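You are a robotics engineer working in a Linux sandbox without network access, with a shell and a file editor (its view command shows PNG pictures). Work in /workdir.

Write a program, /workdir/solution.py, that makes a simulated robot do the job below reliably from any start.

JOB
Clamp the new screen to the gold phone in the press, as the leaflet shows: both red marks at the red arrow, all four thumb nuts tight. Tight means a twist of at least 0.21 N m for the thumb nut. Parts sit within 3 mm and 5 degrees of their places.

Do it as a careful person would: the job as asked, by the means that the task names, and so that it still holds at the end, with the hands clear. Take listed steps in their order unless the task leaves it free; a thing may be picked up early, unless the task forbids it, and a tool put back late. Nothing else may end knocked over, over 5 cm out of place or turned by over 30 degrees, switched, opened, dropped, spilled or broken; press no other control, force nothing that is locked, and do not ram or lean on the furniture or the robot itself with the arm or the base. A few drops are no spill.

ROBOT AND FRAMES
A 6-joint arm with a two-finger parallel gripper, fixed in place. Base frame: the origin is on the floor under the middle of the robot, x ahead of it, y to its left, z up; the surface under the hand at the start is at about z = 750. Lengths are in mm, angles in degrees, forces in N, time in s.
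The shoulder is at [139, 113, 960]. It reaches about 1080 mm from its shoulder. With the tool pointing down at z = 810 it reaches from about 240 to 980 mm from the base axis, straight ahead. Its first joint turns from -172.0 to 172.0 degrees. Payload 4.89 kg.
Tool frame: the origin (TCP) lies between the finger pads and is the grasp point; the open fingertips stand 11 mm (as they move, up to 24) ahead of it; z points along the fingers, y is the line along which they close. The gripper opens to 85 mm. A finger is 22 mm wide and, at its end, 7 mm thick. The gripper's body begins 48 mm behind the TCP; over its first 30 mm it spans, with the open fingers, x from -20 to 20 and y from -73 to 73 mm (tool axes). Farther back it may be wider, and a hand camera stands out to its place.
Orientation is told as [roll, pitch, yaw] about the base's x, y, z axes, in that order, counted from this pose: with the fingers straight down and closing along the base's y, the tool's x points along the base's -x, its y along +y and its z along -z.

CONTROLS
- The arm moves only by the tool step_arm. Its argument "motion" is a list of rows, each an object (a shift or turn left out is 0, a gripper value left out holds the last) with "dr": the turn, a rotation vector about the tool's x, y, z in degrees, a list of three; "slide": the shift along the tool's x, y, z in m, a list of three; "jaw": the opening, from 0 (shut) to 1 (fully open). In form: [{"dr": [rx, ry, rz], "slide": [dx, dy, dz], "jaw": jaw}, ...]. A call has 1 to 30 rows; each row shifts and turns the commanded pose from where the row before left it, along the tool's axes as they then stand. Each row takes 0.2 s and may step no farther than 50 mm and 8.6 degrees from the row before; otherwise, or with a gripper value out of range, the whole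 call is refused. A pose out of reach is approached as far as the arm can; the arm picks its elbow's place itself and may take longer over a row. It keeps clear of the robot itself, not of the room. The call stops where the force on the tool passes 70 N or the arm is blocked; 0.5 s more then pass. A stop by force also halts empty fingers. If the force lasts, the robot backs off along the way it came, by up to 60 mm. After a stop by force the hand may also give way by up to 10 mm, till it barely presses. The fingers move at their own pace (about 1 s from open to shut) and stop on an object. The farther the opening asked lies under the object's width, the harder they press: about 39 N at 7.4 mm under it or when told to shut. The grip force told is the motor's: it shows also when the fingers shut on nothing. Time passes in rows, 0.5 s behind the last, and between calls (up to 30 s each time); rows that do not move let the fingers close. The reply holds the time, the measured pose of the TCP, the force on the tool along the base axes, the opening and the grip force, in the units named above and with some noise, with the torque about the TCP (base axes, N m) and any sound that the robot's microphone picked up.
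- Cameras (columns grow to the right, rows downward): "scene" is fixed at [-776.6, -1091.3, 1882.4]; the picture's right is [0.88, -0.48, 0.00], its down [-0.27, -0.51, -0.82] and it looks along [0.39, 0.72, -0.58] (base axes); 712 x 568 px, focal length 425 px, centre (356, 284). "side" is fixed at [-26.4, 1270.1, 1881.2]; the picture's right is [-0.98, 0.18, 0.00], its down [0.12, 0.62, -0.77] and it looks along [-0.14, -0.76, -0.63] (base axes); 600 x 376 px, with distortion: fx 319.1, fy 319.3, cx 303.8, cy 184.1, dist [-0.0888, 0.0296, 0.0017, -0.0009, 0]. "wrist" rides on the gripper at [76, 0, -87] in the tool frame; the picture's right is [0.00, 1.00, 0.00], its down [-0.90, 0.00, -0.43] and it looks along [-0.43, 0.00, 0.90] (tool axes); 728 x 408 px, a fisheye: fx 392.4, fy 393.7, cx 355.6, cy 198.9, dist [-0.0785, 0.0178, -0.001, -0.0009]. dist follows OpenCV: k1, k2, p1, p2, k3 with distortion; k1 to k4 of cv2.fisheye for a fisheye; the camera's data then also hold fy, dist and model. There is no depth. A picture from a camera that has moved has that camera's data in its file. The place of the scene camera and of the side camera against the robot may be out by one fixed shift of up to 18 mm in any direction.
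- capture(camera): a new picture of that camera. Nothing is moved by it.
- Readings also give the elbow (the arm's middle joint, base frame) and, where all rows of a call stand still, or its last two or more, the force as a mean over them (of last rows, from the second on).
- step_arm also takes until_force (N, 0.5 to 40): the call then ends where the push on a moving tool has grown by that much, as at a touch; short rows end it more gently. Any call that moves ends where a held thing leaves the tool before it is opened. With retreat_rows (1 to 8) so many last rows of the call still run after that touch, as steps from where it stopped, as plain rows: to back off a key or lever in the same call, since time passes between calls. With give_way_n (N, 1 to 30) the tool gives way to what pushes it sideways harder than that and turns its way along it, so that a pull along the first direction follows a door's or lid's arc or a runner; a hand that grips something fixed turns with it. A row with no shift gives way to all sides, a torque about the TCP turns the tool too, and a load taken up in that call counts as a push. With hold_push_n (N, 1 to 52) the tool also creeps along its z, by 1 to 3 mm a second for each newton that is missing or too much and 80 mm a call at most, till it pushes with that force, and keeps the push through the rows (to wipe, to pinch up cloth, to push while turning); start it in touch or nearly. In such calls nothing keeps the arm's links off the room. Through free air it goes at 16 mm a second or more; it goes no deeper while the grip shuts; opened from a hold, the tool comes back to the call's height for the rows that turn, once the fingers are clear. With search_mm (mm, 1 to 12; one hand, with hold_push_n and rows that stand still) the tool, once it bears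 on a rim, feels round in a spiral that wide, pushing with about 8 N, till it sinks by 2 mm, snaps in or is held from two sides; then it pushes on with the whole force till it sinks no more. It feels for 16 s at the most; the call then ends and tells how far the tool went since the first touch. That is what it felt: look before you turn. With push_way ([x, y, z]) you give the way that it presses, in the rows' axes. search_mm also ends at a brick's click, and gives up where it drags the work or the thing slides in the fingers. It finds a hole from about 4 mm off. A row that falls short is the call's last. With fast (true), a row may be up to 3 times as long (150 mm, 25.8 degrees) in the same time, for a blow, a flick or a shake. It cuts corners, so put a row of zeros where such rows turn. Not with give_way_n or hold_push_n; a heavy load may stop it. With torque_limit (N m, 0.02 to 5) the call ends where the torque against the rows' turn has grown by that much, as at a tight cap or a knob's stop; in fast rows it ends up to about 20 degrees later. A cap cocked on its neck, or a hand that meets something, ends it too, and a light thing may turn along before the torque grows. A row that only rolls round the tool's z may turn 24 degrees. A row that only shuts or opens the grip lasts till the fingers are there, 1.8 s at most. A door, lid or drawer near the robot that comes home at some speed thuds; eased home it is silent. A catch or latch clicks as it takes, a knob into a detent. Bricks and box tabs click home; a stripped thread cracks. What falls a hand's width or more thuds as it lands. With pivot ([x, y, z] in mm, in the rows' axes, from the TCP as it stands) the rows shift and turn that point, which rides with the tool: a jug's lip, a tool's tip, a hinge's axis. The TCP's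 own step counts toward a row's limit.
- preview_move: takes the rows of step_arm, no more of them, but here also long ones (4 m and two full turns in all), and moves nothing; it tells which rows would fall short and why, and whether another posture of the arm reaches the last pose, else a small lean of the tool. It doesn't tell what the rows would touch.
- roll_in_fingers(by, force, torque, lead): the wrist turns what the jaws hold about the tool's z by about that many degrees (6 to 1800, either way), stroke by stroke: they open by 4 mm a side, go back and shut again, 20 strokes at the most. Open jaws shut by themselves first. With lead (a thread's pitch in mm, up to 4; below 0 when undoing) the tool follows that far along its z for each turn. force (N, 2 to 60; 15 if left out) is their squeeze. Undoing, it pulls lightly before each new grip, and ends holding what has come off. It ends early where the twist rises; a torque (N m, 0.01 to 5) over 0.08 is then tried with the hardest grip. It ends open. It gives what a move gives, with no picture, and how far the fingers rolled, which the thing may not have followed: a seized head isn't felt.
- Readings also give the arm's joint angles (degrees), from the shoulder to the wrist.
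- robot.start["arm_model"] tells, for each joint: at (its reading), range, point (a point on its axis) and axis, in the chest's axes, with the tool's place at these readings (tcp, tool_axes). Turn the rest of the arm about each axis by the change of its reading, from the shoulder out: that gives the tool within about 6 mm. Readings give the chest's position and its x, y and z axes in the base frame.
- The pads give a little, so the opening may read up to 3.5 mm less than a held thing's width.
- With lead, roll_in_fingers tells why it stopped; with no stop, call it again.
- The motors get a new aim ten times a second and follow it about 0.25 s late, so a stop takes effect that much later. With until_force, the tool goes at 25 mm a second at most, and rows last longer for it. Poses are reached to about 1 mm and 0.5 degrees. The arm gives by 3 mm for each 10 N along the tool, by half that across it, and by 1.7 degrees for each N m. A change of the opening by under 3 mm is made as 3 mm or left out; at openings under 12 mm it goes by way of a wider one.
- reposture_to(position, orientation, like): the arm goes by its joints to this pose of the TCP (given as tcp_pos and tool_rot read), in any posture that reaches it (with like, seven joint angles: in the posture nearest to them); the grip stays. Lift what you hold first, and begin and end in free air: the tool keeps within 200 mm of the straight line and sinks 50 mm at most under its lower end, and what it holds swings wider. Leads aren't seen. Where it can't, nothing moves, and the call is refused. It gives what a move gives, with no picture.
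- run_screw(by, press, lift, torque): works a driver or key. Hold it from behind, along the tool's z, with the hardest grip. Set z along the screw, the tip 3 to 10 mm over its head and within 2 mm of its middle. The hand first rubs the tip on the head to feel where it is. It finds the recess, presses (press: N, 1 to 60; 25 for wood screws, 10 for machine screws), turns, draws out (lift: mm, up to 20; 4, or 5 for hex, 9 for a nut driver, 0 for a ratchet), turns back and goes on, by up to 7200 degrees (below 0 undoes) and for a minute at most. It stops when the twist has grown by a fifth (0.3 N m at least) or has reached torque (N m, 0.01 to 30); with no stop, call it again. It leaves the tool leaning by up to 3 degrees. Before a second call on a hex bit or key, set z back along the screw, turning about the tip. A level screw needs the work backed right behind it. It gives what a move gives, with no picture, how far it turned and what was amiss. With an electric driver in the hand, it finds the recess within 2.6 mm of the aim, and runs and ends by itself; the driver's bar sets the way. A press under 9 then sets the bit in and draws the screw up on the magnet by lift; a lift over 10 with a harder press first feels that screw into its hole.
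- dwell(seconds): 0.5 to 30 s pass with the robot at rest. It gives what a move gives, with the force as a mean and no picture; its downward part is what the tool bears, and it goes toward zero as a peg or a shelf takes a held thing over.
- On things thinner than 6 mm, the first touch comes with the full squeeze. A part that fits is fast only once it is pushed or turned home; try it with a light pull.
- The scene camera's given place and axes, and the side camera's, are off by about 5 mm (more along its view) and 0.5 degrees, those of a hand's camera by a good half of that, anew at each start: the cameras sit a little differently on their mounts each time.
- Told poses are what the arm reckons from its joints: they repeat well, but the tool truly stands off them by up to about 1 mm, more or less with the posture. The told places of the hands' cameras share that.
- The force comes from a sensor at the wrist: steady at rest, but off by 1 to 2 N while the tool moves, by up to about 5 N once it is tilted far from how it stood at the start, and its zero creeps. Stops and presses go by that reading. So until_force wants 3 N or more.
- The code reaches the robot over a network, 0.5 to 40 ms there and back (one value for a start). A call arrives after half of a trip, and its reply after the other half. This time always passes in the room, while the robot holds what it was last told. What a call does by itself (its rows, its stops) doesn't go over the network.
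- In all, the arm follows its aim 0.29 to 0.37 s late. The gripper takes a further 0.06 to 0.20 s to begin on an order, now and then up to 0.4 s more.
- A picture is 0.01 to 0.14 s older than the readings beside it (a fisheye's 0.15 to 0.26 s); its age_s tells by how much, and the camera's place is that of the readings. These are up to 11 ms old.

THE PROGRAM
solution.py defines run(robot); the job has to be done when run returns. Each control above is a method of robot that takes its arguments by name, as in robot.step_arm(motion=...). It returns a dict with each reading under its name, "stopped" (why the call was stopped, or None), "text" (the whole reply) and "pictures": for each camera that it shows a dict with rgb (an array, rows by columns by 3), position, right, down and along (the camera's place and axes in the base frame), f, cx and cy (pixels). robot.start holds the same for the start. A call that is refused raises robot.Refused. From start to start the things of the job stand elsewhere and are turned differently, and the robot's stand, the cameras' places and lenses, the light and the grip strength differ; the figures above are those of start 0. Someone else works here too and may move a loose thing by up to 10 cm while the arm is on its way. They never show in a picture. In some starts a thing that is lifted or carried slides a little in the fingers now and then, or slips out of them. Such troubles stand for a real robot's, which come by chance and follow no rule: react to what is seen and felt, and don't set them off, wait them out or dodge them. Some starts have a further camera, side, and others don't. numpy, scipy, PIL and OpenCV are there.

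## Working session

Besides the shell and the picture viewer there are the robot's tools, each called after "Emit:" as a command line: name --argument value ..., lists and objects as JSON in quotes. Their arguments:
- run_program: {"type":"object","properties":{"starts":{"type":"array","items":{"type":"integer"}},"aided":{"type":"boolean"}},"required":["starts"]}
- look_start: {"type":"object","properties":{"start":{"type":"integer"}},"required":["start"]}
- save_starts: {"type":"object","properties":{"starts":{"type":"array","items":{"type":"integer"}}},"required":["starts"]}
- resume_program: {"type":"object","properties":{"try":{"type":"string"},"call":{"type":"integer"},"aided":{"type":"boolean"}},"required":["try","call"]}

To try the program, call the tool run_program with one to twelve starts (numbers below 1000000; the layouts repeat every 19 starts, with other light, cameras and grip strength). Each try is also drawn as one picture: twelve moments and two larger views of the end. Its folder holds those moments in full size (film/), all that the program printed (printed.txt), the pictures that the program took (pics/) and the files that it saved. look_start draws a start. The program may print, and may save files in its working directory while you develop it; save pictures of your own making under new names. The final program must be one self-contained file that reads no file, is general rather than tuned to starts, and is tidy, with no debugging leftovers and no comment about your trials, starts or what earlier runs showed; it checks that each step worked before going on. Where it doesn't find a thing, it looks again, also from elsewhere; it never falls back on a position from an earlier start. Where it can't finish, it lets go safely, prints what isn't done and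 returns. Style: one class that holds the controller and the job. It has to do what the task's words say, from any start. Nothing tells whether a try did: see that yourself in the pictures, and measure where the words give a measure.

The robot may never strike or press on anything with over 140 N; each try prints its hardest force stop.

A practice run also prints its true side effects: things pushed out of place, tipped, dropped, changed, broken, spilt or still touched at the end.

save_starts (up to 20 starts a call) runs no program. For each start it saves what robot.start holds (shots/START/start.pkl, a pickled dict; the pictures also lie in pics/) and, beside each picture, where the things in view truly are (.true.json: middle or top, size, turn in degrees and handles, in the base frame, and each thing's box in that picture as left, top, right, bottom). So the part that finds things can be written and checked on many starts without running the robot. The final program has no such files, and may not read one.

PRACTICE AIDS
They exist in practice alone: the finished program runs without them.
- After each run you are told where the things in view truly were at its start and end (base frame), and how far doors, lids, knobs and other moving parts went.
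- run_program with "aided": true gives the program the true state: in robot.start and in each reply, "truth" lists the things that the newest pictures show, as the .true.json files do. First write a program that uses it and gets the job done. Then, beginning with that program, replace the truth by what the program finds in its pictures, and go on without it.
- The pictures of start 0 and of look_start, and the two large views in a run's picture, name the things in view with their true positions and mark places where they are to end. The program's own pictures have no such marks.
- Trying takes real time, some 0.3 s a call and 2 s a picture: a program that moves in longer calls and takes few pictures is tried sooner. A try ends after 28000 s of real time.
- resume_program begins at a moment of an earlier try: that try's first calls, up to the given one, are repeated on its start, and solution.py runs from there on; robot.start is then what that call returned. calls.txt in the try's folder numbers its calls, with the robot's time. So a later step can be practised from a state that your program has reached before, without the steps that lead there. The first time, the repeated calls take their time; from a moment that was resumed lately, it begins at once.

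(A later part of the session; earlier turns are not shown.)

View /workdir/runs/058_start84/film.png

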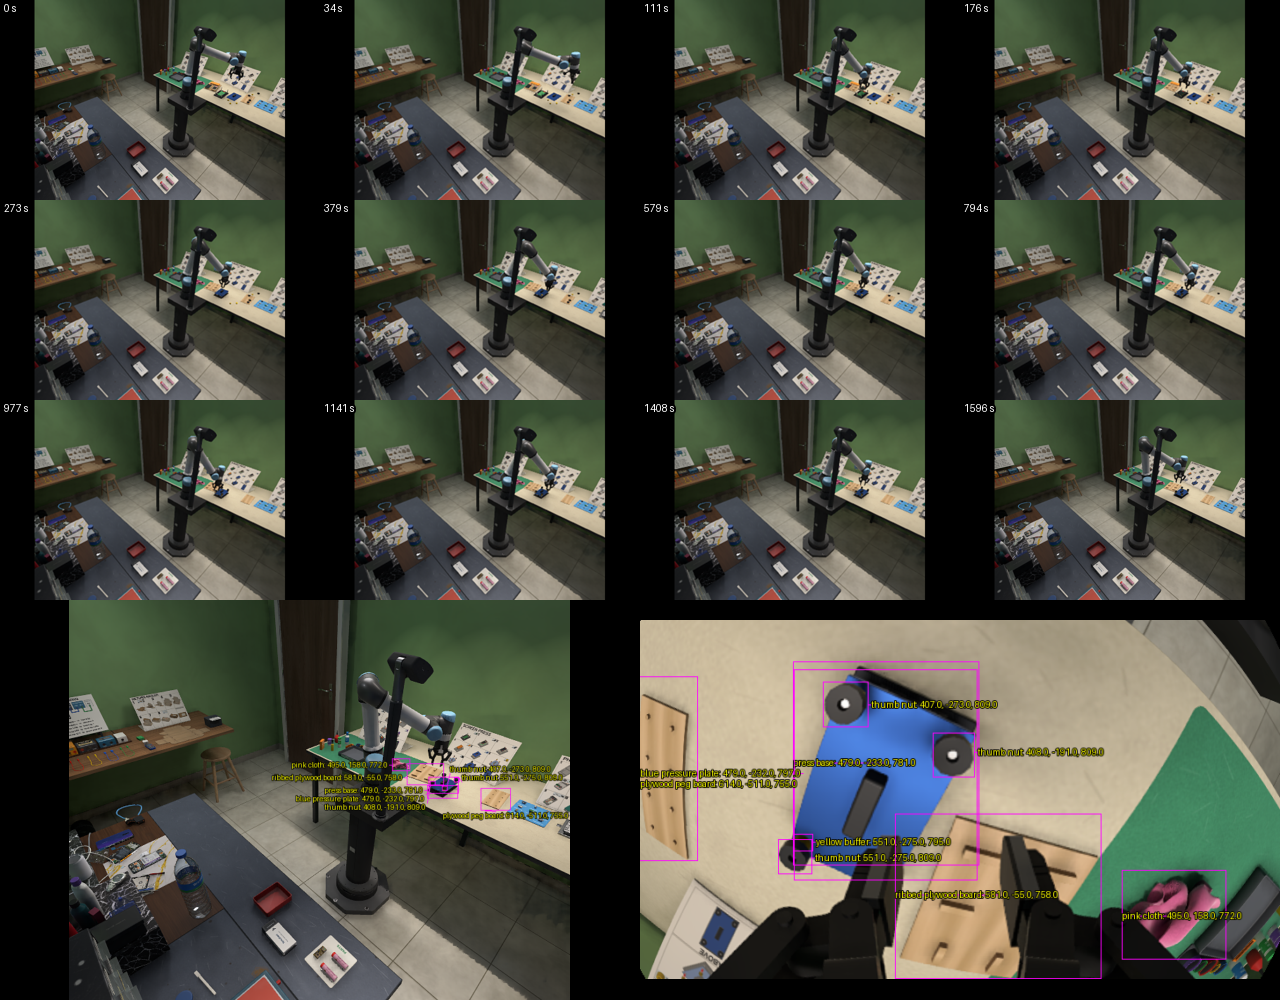

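View /workdir/runs/058_start92/film.png

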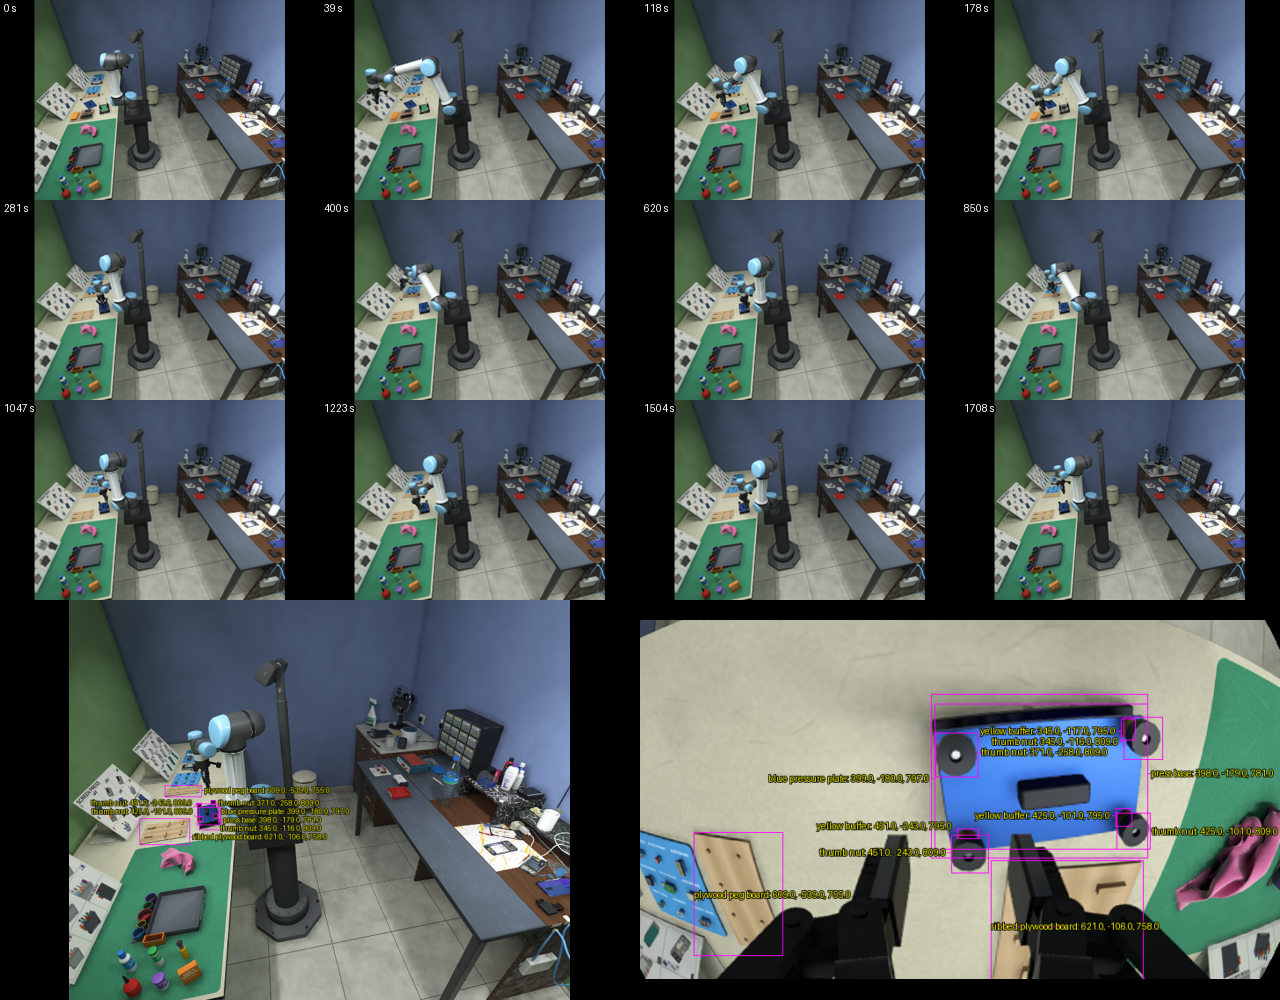

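Emit:
run_program --starts '[94,95,96,97,98,99,100,101,102,103]'

```text
start 94: the program ran to its end; ended at 1654 s after 1224 calls; force stops 0; side effects: none; picture: runs/059_start94/film.png
truly, at the start (base frame, mm): press base middle [587.0, -241.0, 781.0], turned -98.0 degrees; gold phone body middle [451.0, -86.0, 770.0], turned -102.0 degrees; new screen middle [470.0, 2.0, 767.0], turned -102.0 degrees; orange foam pad middle [582.0, -68.0, 770.0], turned -12.0 degrees; blue pressure plate middle [560.0, -402.0, 764.0], turned -90.0 degrees; yellow buffer middle [371.0, -264.0, 756.0], turned 177.0 degrees; yellow buffer middle [422.0, -559.0, 756.0], turned -88.0 degrees; yellow buffer middle [328.0, -368.0, 756.0], turned -43.0 degrees; yellow buffer middle [543.0, -491.0, 762.0], turned -10.0 degrees; thumb nut middle [465.0, -554.0, 763.0], turned -90.0 degrees; thumb nut middle [523.0, -569.0, 764.0], turned -143.0 degrees; thumb nut middle [643.0, -541.0, 764.0], turned -114.0 degrees; thumb nut middle [692.0, -481.0, 757.0], turned -106.0 degrees; ribbed plywood board middle [506.0, -52.0, 758.0], turned -102.0 degrees; pink cloth middle [445.0, 158.0, 772.0], its own corners [[403.0, 258.0, 751.0], [405.0, 172.0, 751.0], [507.0, 58.0, 751.0], [511.0, 187.0, 751.0]], 24% lying open; press leaflet middle [836.0, -172.0, 883.0], turned -90.0 degrees
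truly, at the end (base frame, mm): press base middle [587.0, -241.0, 781.0], turned -98.0 degrees; gold phone body middle [587.0, -241.0, 770.0], turned -99.0 degrees; new screen middle [588.0, -242.0, 774.0], turned -99.0 degrees; orange foam pad middle [586.0, -241.0, 779.0], turned 82.0 degrees; blue pressure plate middle [587.0, -241.0, 797.0], turned -99.0 degrees; yellow buffer middle [652.0, -292.0, 795.0], turned 60.0 degrees; yellow buffer middle [664.0, -211.0, 795.0], turned 178.0 degrees; yellow buffer middle [522.0, -190.0, 795.0], turned -38.0 degrees; thumb nut middle [522.0, -190.0, 809.0], turned -73.0 degrees; thumb nut middle [664.0, -211.0, 809.0], turned 76.0 degrees; thumb nut middle [510.0, -271.0, 809.0], turned -44.0 degrees; thumb nut middle [652.0, -292.0, 809.0], turned 12.0 degrees; ribbed plywood board middle [506.0, -52.0, 758.0], turned -102.0 degrees; press leaflet middle [836.0, -172.0, 883.0], turned -90.0 degrees; plywood peg board middle [551.0, -527.0, 755.0], turned -90.0 degrees; pink cloth middle [445.0, 158.0, 772.0], its own corners [[403.0, 258.0, 751.0], [405.0, 172.0, 751.0], [507.0, 58.0, 751.0], [511.0, 187.0, 751.0]], 24% lying open
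The screen is clamped to the phone.

start 95: the program ran to its end; ended at 1664 s after 1249 calls; force stops 0; side effects: none; picture: runs/059_start95/film.png
truly, at the start (base frame, mm): press base middle [605.0, -148.0, 781.0], turned -82.0 degrees; gold phone body middle [557.0, -7.0, 770.0], turned -85.0 degrees; new screen middle [549.0, 83.0, 767.0], turned -85.0 degrees; orange foam pad middle [677.0, 48.0, 770.0], turned 5.0 degrees; blue pressure plate middle [595.0, -302.0, 764.0], turned -90.0 degrees; yellow buffer middle [615.0, -394.0, 762.0], turned -26.0 degrees; yellow buffer middle [427.0, -110.0, 756.0], turned 132.0 degrees; yellow buffer middle [408.0, -249.0, 756.0], turned 0.0 degrees; thumb nut middle [511.0, -421.0, 763.0], turned 89.0 degrees; thumb nut middle [573.0, -454.0, 763.0], turned -90.0 degrees; thumb nut middle [630.0, -454.0, 763.0], turned -90.0 degrees; thumb nut middle [833.0, -491.0, 757.0], turned -172.0 degrees; ribbed plywood board middle [600.0, 42.0, 758.0], turned -85.0 degrees; plywood peg board middle [601.0, -427.0, 755.0], turned -90.0 degrees
truly, at the end (base frame, mm): press base middle [604.0, -147.0, 781.0], turned -82.0 degrees; gold phone body middle [605.0, -148.0, 770.0], turned -82.0 degrees; new screen middle [605.0, -148.0, 774.0], turned -83.0 degrees; orange foam pad middle [605.0, -148.0, 779.0], turned 98.0 degrees; blue pressure plate middle [605.0, -148.0, 797.0], turned -82.0 degrees; yellow buffer middle [681.0, -178.0, 795.0], turned -22.0 degrees; yellow buffer middle [671.0, -97.0, 795.0], turned -79.0 degrees; thumb nut middle [527.0, -116.0, 809.0], turned 117.0 degrees; thumb nut middle [538.0, -198.0, 809.0], turned 0.0 degrees; thumb nut middle [670.0, -97.0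, 809.0], turned 162.0 degrees; thumb nut middle [681.0, -179.0, 809.0], turned -40.0 degrees; ribbed plywood board middle [600.0, 42.0, 758.0], turned -85.0 degrees; plywood peg board middle [601.0, -427.0, 755.0], turned -90.0 degrees; press leaflet middle [886.0, -220.0, 883.0], turned -92.0 degrees; pink cloth middle [495.0, 258.0, 772.0], its own corners [[453.0, 358.0, 751.0], [455.0, 272.0, 751.0], [557.0, 158.0, 751.0], [561.0, 288.0, 751.0]], 24% lying open
The screen is clamped to the phone.

start 96: the program ran to its end; ended at 1880 s after 1419 calls; force stops 0; side effects: none; picture: runs/059_start96/film.png
truly, at the start (base frame, mm): press base middle [589.0, -249.0, 781.0], turned -101.0 degrees; gold phone body middle [462.0, -115.0, 770.0], turned -88.0 degrees; new screen middle [458.0, -25.0, 767.0], turned -88.0 degrees; orange foam pad middle [585.0, -65.0, 770.0], turned 2.0 degrees; blue pressure plate middle [558.0, -390.0, 764.0], turned -88.0 degrees; yellow buffer middle [332.0, -496.0, 756.0], turned -39.0 degrees; yellow buffer middle [269.0, -399.0, 756.0], turned -93.0 degrees; yellow buffer middle [547.0, -472.0, 759.0], turned 46.0 degrees; yellow buffer middle [449.0, -251.0, 756.0], turned -124.0 degrees; thumb nut middle [420.0, -396.0, 757.0], turned -110.0 degrees; thumb nut middle [516.0, -556.0, 763.0], turned -90.0 degrees; thumb nut middle [573.0, -556.0, 763.0], turned -90.0 degrees; thumb nut middle [646.0, -554.0, 763.0], turned 24.0 degrees; ribbed plywood board middle [507.0, -68.0, 758.0], turned -88.0 degrees; pink cloth middle [445.0, 158.0, 772.0], its own corners [[403.0, 258.0, 751.0], [405.0, 172.0, 751.0], [507.0, 58.0, 751.0], [511.0, 187.0, 751.0]], 24% lying open
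truly, at the end (base frame, mm): press base middle [588.0, -249.0, 781.0], turned -101.0 degrees; gold phone body middle [588.0, -249.0, 770.0], turned -101.0 degrees; new screen middle [588.0, -249.0, 774.0], turned -101.0 degrees; orange foam pad middle [588.0, -249.0, 779.0], turned 79.0 degrees; blue pressure plate middle [589.0, -250.0, 797.0], turned -101.0 degrees; yellow buffer middle [651.0, -303.0, 795.0], turned 151.0 degrees; yellow buffer middle [667.0, -222.0, 795.0], turned 93.0 degrees; thumb nut middle [651.0, -303.0, 809.0], turned 42.0 degrees; thumb nut middle [525.0, -195.0, 809.0], turned -64.0 degrees; thumb nut middle [510.0, -276.0, 809.0], turned -5.0 degrees; thumb nut middle [667.0, -222.0, 809.0], turned -73.0 degrees; ribbed plywood board middle [507.0, -68.0, 758.0], turned -88.0 degrees; press leaflet middle [813.0, -330.0, 883.0], turned -90.0 degrees; plywood peg board middle [544.0, -529.0, 755.0], turned -90.0 degrees; pink cloth middle [445.0, 158.0, 772.0], its own corners [[403.0, 258.0, 751.0], [405.0, 172.0, 751.0], [507.0, 58.0, 751.0], [511.0, 187.0, 751.0]], 24% lying open
The screen is clamped to the phone.

start 97: the program ran to its end; ended at 929 s after 707 calls; force stops 0; side effects: none; picture: runs/059_start97/film.png
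truly, at the start (base frame, mm): press base middle [585.0, -73.0, 781.0], turned -2.0 degrees; gold phone body middle [510.0, 114.0, 770.0], turned -95.0 degrees; new screen middle [518.0, 204.0, 767.0], turned -95.0 degrees; orange foam pad middle [638.0, 147.0, 770.0], turned -5.0 degrees; blue pressure plate middle [342.0, -161.0, 764.0], turned 138.0 degrees; yellow buffer middle [436.0, -13.0, 756.0], turned 118.0 degrees; yellow buffer middle [621.0, -311.0, 762.0], turned 97.0 degrees; yellow buffer middle [507.0, -223.0, 756.0], turned 148.0 degrees; yellow buffer middle [662.0, -224.0, 756.0], turned -135.0 degrees; thumb nut middle [460.0, -376.0, 763.0], turned 19.0 degrees; thumb nut middle [533.0, -369.0, 763.0], turned -54.0 degrees; thumb nut middle [579.0, -354.0, 763.0], turned -90.0 degrees; thumb nut middle [697.0, -440.0, 757.0], turned 164.0 degrees; ribbed plywood board middle [561.0, 154.0, 758.0], turned -95.0 degrees; pink cloth middle [445.0, 358.0, 772.0], its own corners [[403.0, 458.0, 751.0], [405.0, 372.0, 751.0], [507.0, 258.0, 751.0], [511.0, 387.0, 751.0]], 24% lying open; press leaflet middle [808.0, -21.0, 883.0], turned -88.0 degrees
truly, at the end (base frame, mm): press base middle [585.0, -73.0, 781.0], turned -1.0 degrees; gold phone body middle [585.0, -73.0, 770.0], turned -1.0 degrees; new screen middle [585.0, -75.0, 775.0], turned -1.0 degrees; orange foam pad middle [567.0, 52.0, 758.0], turned -85.0 degrees; blue pressure plate middle [342.0, -161.0, 764.0], turned 138.0 degrees; thumb nut middle [460.0, -376.0, 763.0], turned 19.0 degrees; thumb nut middle [533.0, -369.0, 763.0], turned -54.0 degrees; thumb nut middle [579.0, -354.0, 763.0], turned -90.0 degrees; thumb nut middle [697.0, -440.0, 757.0], turned 164.0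 degrees; orange wipes pack middle [293.0, 925.0, 786.0], turned -65.0 degrees; yellow dust brush middle [328.0, 845.0, 799.0], turned -90.0 degrees; purple putty pot middle [383.0, 930.0, 778.0], turned -90.0 degrees; green swab tube middle [413.0, 850.0, 792.0], turned -90.0 degrees; red air blower middle [468.0, 930.0, 802.0], turned -90.0 degrees; blue screen spray middle [503.0, 850.0, 802.0], turned -90.0 degrees; grey cleaning caddy middle [416.0, 669.0, 766.0], turned -90.0 degrees
Stopped: no foam pad could be found and taken up.
Not done: foam pad, pressure plate, buffers, thumb nuts, tightening.

start 98: the program ran to its end; ended at 1685 s after 1274 calls; force stops 0; side effects: none; picture: runs/059_start98/film.png
truly, at the start (base frame, mm): press base middle [665.0, -345.0, 781.0], turned -88.0 degrees; gold phone body middle [539.0, -193.0, 770.0], turned -83.0 degrees; new screen middle [528.0, -103.0, 767.0], turned -83.0 degrees; orange foam pad middle [658.0, -132.0, 770.0], turned 7.0 degrees; blue pressure plate middle [626.0, -490.0, 764.0], turned -86.0 degrees; yellow buffer middle [543.0, -328.0, 756.0], turned 175.0 degrees; yellow buffer middle [437.0, -395.0, 756.0], turned 167.0 degrees; yellow buffer middle [624.0, -615.0, 762.0], turned 28.0 degrees; yellow buffer middle [468.0, -358.0, 756.0], turned -177.0 degrees; thumb nut middle [338.0, -599.0, 757.0], turned 153.0 degrees; thumb nut middle [452.0, -555.0, 757.0], turned 180.0 degrees; thumb nut middle [680.0, -654.0, 763.0], turned -90.0 degrees; thumb nut middle [720.0, -582.0, 763.0], turned -122.0 degrees
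truly, at the end (base frame, mm): press base middle [665.0, -345.0, 781.0], turned -88.0 degrees; gold phone body middle [665.0, -345.0, 770.0], turned -88.0 degrees; new screen middle [666.0, -344.0, 774.0], turned -88.0 degrees; orange foam pad middle [664.0, -345.0, 779.0], turned 92.0 degrees; blue pressure plate middle [665.0, -344.0, 797.0], turned -88.0 degrees; yellow buffer middle [592.0, -306.0, 795.0], turned 146.0 degrees; yellow buffer middle [735.0, -301.0, 795.0], turned 78.0 degrees; yellow buffer middle [738.0, -383.0, 795.0], turned -102.0 degrees; yellow buffer middle [594.0, -388.0, 795.0], turned -81.0 degrees; thumb nut middle [735.0, -302.0, 809.0], turned 4.0 degrees; thumb nut middle [594.0, -388.0, 809.0], turned -74.0 degrees; thumb nut middle [738.0, -384.0, 809.0], turned 127.0 degrees; thumb nut middle [592.0, -306.0, 809.0], turned -119.0 degrees; ribbed plywood board middle [581.0, -142.0, 758.0], turned -83.0 degrees; press leaflet middle [882.0, -475.0, 883.0], turned -87.0 degrees; plywood peg board middle [651.0, -626.0, 755.0], turned -90.0 degrees
The screen is clamped to the phone.

start 99: the program ran to its end; ended at 1705 s after 1318 calls; force stops 0; side effects: none; picture: runs/059_start99/film.png
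truly, at the start (base frame, mm): press base middle [593.0, -291.0, 781.0], turned -81.0 degrees; gold phone body middle [525.0, -168.0, 770.0], turned -89.0 degrees; new screen middle [524.0, -78.0, 767.0], turned -89.0 degrees; orange foam pad middle [650.0, -121.0, 770.0], turned 1.0 degrees; blue pressure plate middle [584.0, -433.0, 764.0], turned -90.0 degrees; yellow buffer middle [374.0, -451.0, 756.0], turned -44.0 degrees; yellow buffer middle [382.0, -295.0, 756.0], turned 141.0 degrees; yellow buffer middle [406.0, -357.0, 756.0], turned -171.0 degrees; yellow buffer middle [453.0, -370.0, 756.0], turned 124.0 degrees; thumb nut middle [461.0, -541.0, 763.0], turned -23.0 degrees; thumb nut middle [501.0, -590.0, 763.0], turned -90.0 degrees; thumb nut middle [611.0, -612.0, 763.0], turned 90.0 degrees; thumb nut middle [770.0, -605.0, 757.0], turned -175.0 degrees; ribbed plywood board middle [572.0, -122.0, 758.0], turned -89.0 degrees; pink cloth middle [445.0, 108.0, 772.0], its own corners [[403.0, 208.0, 751.0], [405.0, 122.0, 751.0], [507.0, 8.0, 751.0], [511.0, 138.0, 751.0]], 24% lying open; press leaflet middle [827.0, -358.0, 883.0], turned -92.0 degrees
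truly, at the end (base frame, mm): press base middle [621.0, -275.0, 781.0], turned -71.0 degrees; gold phone body middle [621.0, -275.0, 770.0], turned -71.0 degrees; new screen middle [621.0, -275.0, 774.0], turned -71.0 degrees; orange foam pad middle [621.0, -275.0, 779.0], turned 109.0 degrees; blue pressure plate middle [621.0, -275.0, 797.0], turned -71.0 degrees; yellow buffer middle [540.0, -260.0, 795.0], turned 11.0 degrees; yellow buffer middle [695.0, -299.0, 817.0], turned -21.0 degrees; yellow buffer middle [566.0, -337.0, 795.0], turned -66.0 degrees; yellow buffer middle [676.0, -213.0, 795.0], turned 26.0 degrees; thumb nut middle [702.0, -291.0, 809.0], turned -133.0 degrees; thumb nut middle [566.0, -337.0, 809.0], turned 23.0 degrees; thumb nut middle [676.0, -213.0, 809.0], turned 9.0 degrees; thumb nut middle [539.0, -259.0, 809.0], turned -158.0 degrees; press leaflet middle [827.0, -358.0, 883.0], turned -92.0 degrees; ribbed plywood board middle [571.0, -118.0, 758.0], turned -87.0 degrees; plywood peg board middle [529.0, -563.0, 755.0], turned -90.0 degrees
Stopped: thumb nut 3 is no longer seen on its stud.
Not done: tightening.

start 100: the program ran to its end; ended at 999 s after 692 calls; force stops 0; side effects: none; picture: runs/059_start100/film.png
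truly, at the start (base frame, mm): press base middle [565.0, -179.0, 781.0], turned 91.0 degrees; gold phone body middle [565.0, -45.0, 770.0], turned -99.0 degrees; new screen middle [578.0, 44.0, 767.0], turned -99.0 degrees; orange foam pad middle [695.0, -20.0, 770.0], turned -9.0 degrees; blue pressure plate middle [647.0, -354.0, 764.0], turned -91.0 degrees; yellow buffer middle [456.0, -310.0, 756.0], turned -169.0 degrees; yellow buffer middle [515.0, -366.0, 756.0], turned 75.0 degrees; yellow buffer middle [706.0, -145.0, 756.0], turned 92.0 degrees; yellow buffer middle [444.0, -477.0, 756.0], turned -78.0 degrees; thumb nut middle [378.0, -341.0, 757.0], turned -117.0 degrees; thumb nut middle [587.0, -447.0, 764.0], turned 108.0 degrees; thumb nut middle [630.0, -504.0, 763.0], turned -90.0 degrees; thumb nut middle [659.0, -456.0, 763.0], turned 12.0 degrees; ribbed plywood board middle [618.0, -8.0, 758.0], turned -99.0 degrees; plywood peg board middle [601.0, -477.0, 755.0], turned -90.0 degrees
truly, at the end (base frame, mm): press base middle [565.0, -179.0, 781.0], turned 91.0 degrees; gold phone body middle [565.0, -179.0, 770.0], turned 91.0 degrees; new screen middle [566.0, -34.0, 763.0], turned 146.0 degrees; orange foam pad middle [695.0, -20.0, 770.0], turned -9.0 degrees; blue pressure plate middle [647.0, -354.0, 764.0], turned -91.0 degrees; yellow buffer middle [444.0, -477.0, 756.0], turned -78.0 degrees; thumb nut middle [378.0, -341.0, 757.0], turned -117.0 degrees; thumb nut middle [587.0, -447.0, 764.0], turned 108.0 degrees; thumb nut middle [630.0, -504.0, 763.0], turned -90.0 degrees; thumb nut middle [659.0, -456.0, 763.0], turned 12.0 degrees; grey cleaning caddy middle [466.0, 519.0, 766.0], turned -90.0 degrees; green swab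 tube middle [463.0, 700.0, 792.0], turned -90.0 degrees; blue screen spray middle [553.0, 700.0, 802.0], turned -90.0 degrees; yellow dust brush middle [378.0, 695.0, 799.0], turned -90.0 degrees; red air blower middle [518.0, 780.0, 802.0], turned -90.0 degrees; purple putty pot middle [433.0, 780.0, 778.0], turned -90.0 degrees
Stopped: no screen could be found and taken up.
Not done: screen, foam pad, pressure plate, buffers, thumb nuts, tightening.

start 101: the program ran to its end; ended at 1815 s after 1351 calls; force stops 0; side effects: none; picture: runs/059_start101/film.png
truly, at the start (base frame, mm): press base middle [540.0, -342.0, 781.0], turned -100.0 degrees; gold phone body middle [507.0, -199.0, 770.0], turned -97.0 degrees; new screen middle [518.0, -110.0, 767.0], turned -97.0 degrees; orange foam pad middle [636.0, -169.0, 770.0], turned -7.0 degrees; blue pressure plate middle [569.0, -481.0, 764.0], turned -90.0 degrees; yellow buffer middle [374.0, -758.0, 756.0], turned 106.0 degrees; yellow buffer middle [419.0, -445.0, 756.0], turned 35.0 degrees; yellow buffer middle [368.0, -678.0, 756.0], turned 160.0 degrees; yellow buffer middle [694.0, -404.0, 756.0], turned 88.0 degrees; thumb nut middle [488.0, -630.0, 763.0], turned -90.0 degrees; thumb nut middle [545.0, -630.0, 763.0], turned -90.0 degrees; thumb nut middle [625.0, -608.0, 763.0], turned -132.0 degrees; thumb nut middle [731.0, -686.0, 757.0], turned 100.0 degrees; ribbed plywood board middle [559.0, -160.0, 758.0], turned -97.0 degrees; pink cloth middle [445.0, 58.0, 772.0], its own corners [[403.0, 158.0, 751.0], [405.0, 72.0, 751.0], [507.0, -42.0, 751.0], [511.0, 88.0, 751.0]], 24% lying open
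truly, at the end (base frame, mm): press base middle [539.0, -341.0, 781.0], turned -100.0 degrees; gold phone body middle [540.0, -342.0, 770.0], turned -100.0 degrees; new screen middle [540.0, -342.0, 774.0], turned -100.0 degrees; orange foam pad middle [539.0, -341.0, 779.0], turned 80.0 degrees; blue pressure plate middle [539.0, -341.0, 797.0], turned -100.0 degrees; yellow buffer middle [602.0, -394.0, 795.0], turned 4.0 degrees; yellow buffer middle [461.0, -369.0, 795.0], turned 132.0 degrees; yellow buffer middle [475.0, -287.0, 795.0], turned -131.0 degrees; yellow buffer middle [617.0, -314.0, 795.0], turned -64.0 degrees; thumb nut middle [618.0, -314.0, 809.0], turned 56.0 degrees; thumb nut middle [461.0, -368.0, 809.0], turned -7.0 degrees; thumb nut middle [603.0, -394.0, 809.0], turned 104.0 degrees; thumb nut middle [476.0, -288.0, 809.0], turned 70.0 degrees; ribbed plywood board middle [559.0, -160.0, 758.0], turned -97.0 degrees; plywood peg board middle [573.0, -603.0, 755.0], turned -90.0 degrees; press leaflet middle [826.0, -421.0, 883.0], turned -92.0 degrees
The screen is clamped to the phone.

start 102: the program ran to its end; ended at 1647 s after 1278 calls; force stops 0; side effects: none; picture: runs/059_start102/film.png
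truly, at the start (base frame, mm): press base middle [640.0, -248.0, 781.0], turned -92.0 degrees; gold phone body middle [505.0, -94.0, 770.0], turned -97.0 degrees; new screen middle [516.0, -4.0, 767.0], turned -97.0 degrees; orange foam pad middle [635.0, -64.0, 770.0], turned -7.0 degrees; blue pressure plate middle [390.0, -254.0, 764.0], turned 79.0 degrees; yellow buffer middle [682.0, -438.0, 756.0], turned 155.0 degrees; yellow buffer middle [681.0, -344.0, 756.0], turned -65.0 degrees; yellow buffer middle [782.0, -564.0, 756.0], turned 147.0 degrees; yellow buffer middle [435.0, -494.0, 756.0], turned -109.0 degrees; thumb nut middle [492.0, -393.0, 757.0], turned 132.0 degrees; thumb nut middle [573.0, -554.0, 763.0], turned -90.0 degrees; thumb nut middle [641.0, -550.0, 764.0], turned -117.0 degrees; thumb nut middle [671.0, -494.0, 763.0], turned -91.0 degrees; pink cloth middle [495.0, 158.0, 772.0], its own corners [[453.0, 258.0, 751.0], [455.0, 172.0, 751.0], [557.0, 58.0, 751.0], [561.0, 187.0, 751.0]], 24% lying open; ribbed plywood board middle [557.0, -55.0, 758.0], turned -97.0 degrees
truly, at the end (base frame, mm): press base middle [639.0, -248.0, 781.0], turned -93.0 degrees; gold phone body middle [640.0, -248.0, 770.0], turned -93.0 degrees; new screen middle [640.0, -248.0, 774.0], turned -93.0 degrees; orange foam pad middle [639.0, -248.0, 779.0], turned 87.0 degrees; blue pressure plate middle [640.0, -247.0, 797.0], turned 87.0 degrees; yellow buffer middle [713.0, -210.0, 795.0], turned -124.0 degrees; yellow buffer middle [569.0, -203.0, 795.0], turned 171.0 degrees; yellow buffer middle [709.0, -292.0, 795.0], turned 137.0 degrees; thumb nut middle [565.0, -285.0, 809.0], turned -167.0 degrees; thumb nut middle [709.0, -292.0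, 809.0], turned 146.0 degrees; thumb nut middle [713.0, -210.0, 809.0], turned 80.0 degrees; thumb nut middle [569.0, -203.0, 809.0], turned -118.0 degrees; ribbed plywood board middle [557.0, -55.0, 758.0], turned -97.0 degrees; press leaflet middle [878.0, -228.0, 883.0], turned -93.0 degrees; plywood peg board middle [601.0, -527.0, 755.0], turned -90.0 degrees; pink cloth middle [495.0, 158.0, 772.0], its own corners [[453.0, 258.0, 751.0], [455.0, 172.0, 751.0], [557.0, 58.0, 751.0], [561.0, 187.0, 751.0]], 24% lying open
The screen is clamped to the phone.

start 103: the program ran to its end; ended at 1689 s after 1227 calls; force stops 0; side effects: none; picture: runs/059_start103/film.png
truly, at the start (base frame, mm): press base middle [479.0, -233.0, 781.0], turned -90.0 degrees; gold phone body middle [540.0, -106.0, 770.0], turned -82.0 degrees; new screen middle [528.0, -17.0, 767.0], turned -82.0 degrees; orange foam pad middle [658.0, -44.0, 770.0], turned 8.0 degrees; blue pressure plate middle [549.0, -369.0, 764.0], turned -95.0 degrees; yellow buffer middle [419.0, -357.0, 756.0], turned 50.0 degrees; yellow buffer middle [759.0, -509.0, 756.0], turned 100.0 degrees; yellow buffer middle [429.0, -455.0, 756.0], turned 84.0 degrees; yellow buffer middle [372.0, -406.0, 756.0], turned 95.0 degrees; thumb nut middle [530.0, -543.0, 763.0], turned -87.0 degrees; thumb nut middle [587.0, -540.0, 763.0], turned -87.0 degrees; thumb nut middle [687.0, -494.0, 763.0], turned -129.0 degrees; thumb nut middle [837.0, -553.0, 757.0], turned -83.0 degrees; pink cloth middle [495.0, 158.0, 772.0], its own corners [[453.0, 258.0, 751.0], [455.0, 172.0, 751.0], [557.0, 58.0, 751.0], [561.0, 187.0, 751.0]], 24% lying open; ribbed plywood board middle [581.0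, -55.0, 758.0], turned -82.0 degrees; grey cleaning caddy middle [466.0, 469.0, 766.0], turned -90.0 degrees
truly, at the end (base frame, mm): press base middle [479.0, -233.0, 781.0], turned -90.0 degrees; gold phone body middle [479.0, -233.0, 770.0], turned -91.0 degrees; new screen middle [479.0, -234.0, 774.0], turned -91.0 degrees; orange foam pad middle [478.0, -233.0, 779.0], turned 90.0 degrees; blue pressure plate middle [478.0, -232.0, 797.0], turned -90.0 degrees; yellow buffer middle [551.0, -192.0, 795.0], turned -31.0 degrees; thumb nut middle [407.0, -273.0, 809.0], turned -9.0 degrees; thumb nut middle [551.0, -192.0, 809.0], turned -179.0 degrees; thumb nut middle [551.0, -274.0, 809.0], turned 22.0 degrees; thumb nut middle [407.0, -191.0, 809.0], turned -145.0 degrees; ribbed plywood board middle [581.0, -55.0, 758.0], turned -82.0 degrees; pink cloth middle [495.0, 158.0, 772.0], its own corners [[453.0, 258.0, 751.0], [455.0, 172.0, 751.0], [557.0, 58.0, 751.0], [561.0, 187.0, 751.0]], 24% lying open; plywood peg board middle [614.0, -511.0, 755.0], turned -87.0 degrees
The screen is clamped to the phone.
```

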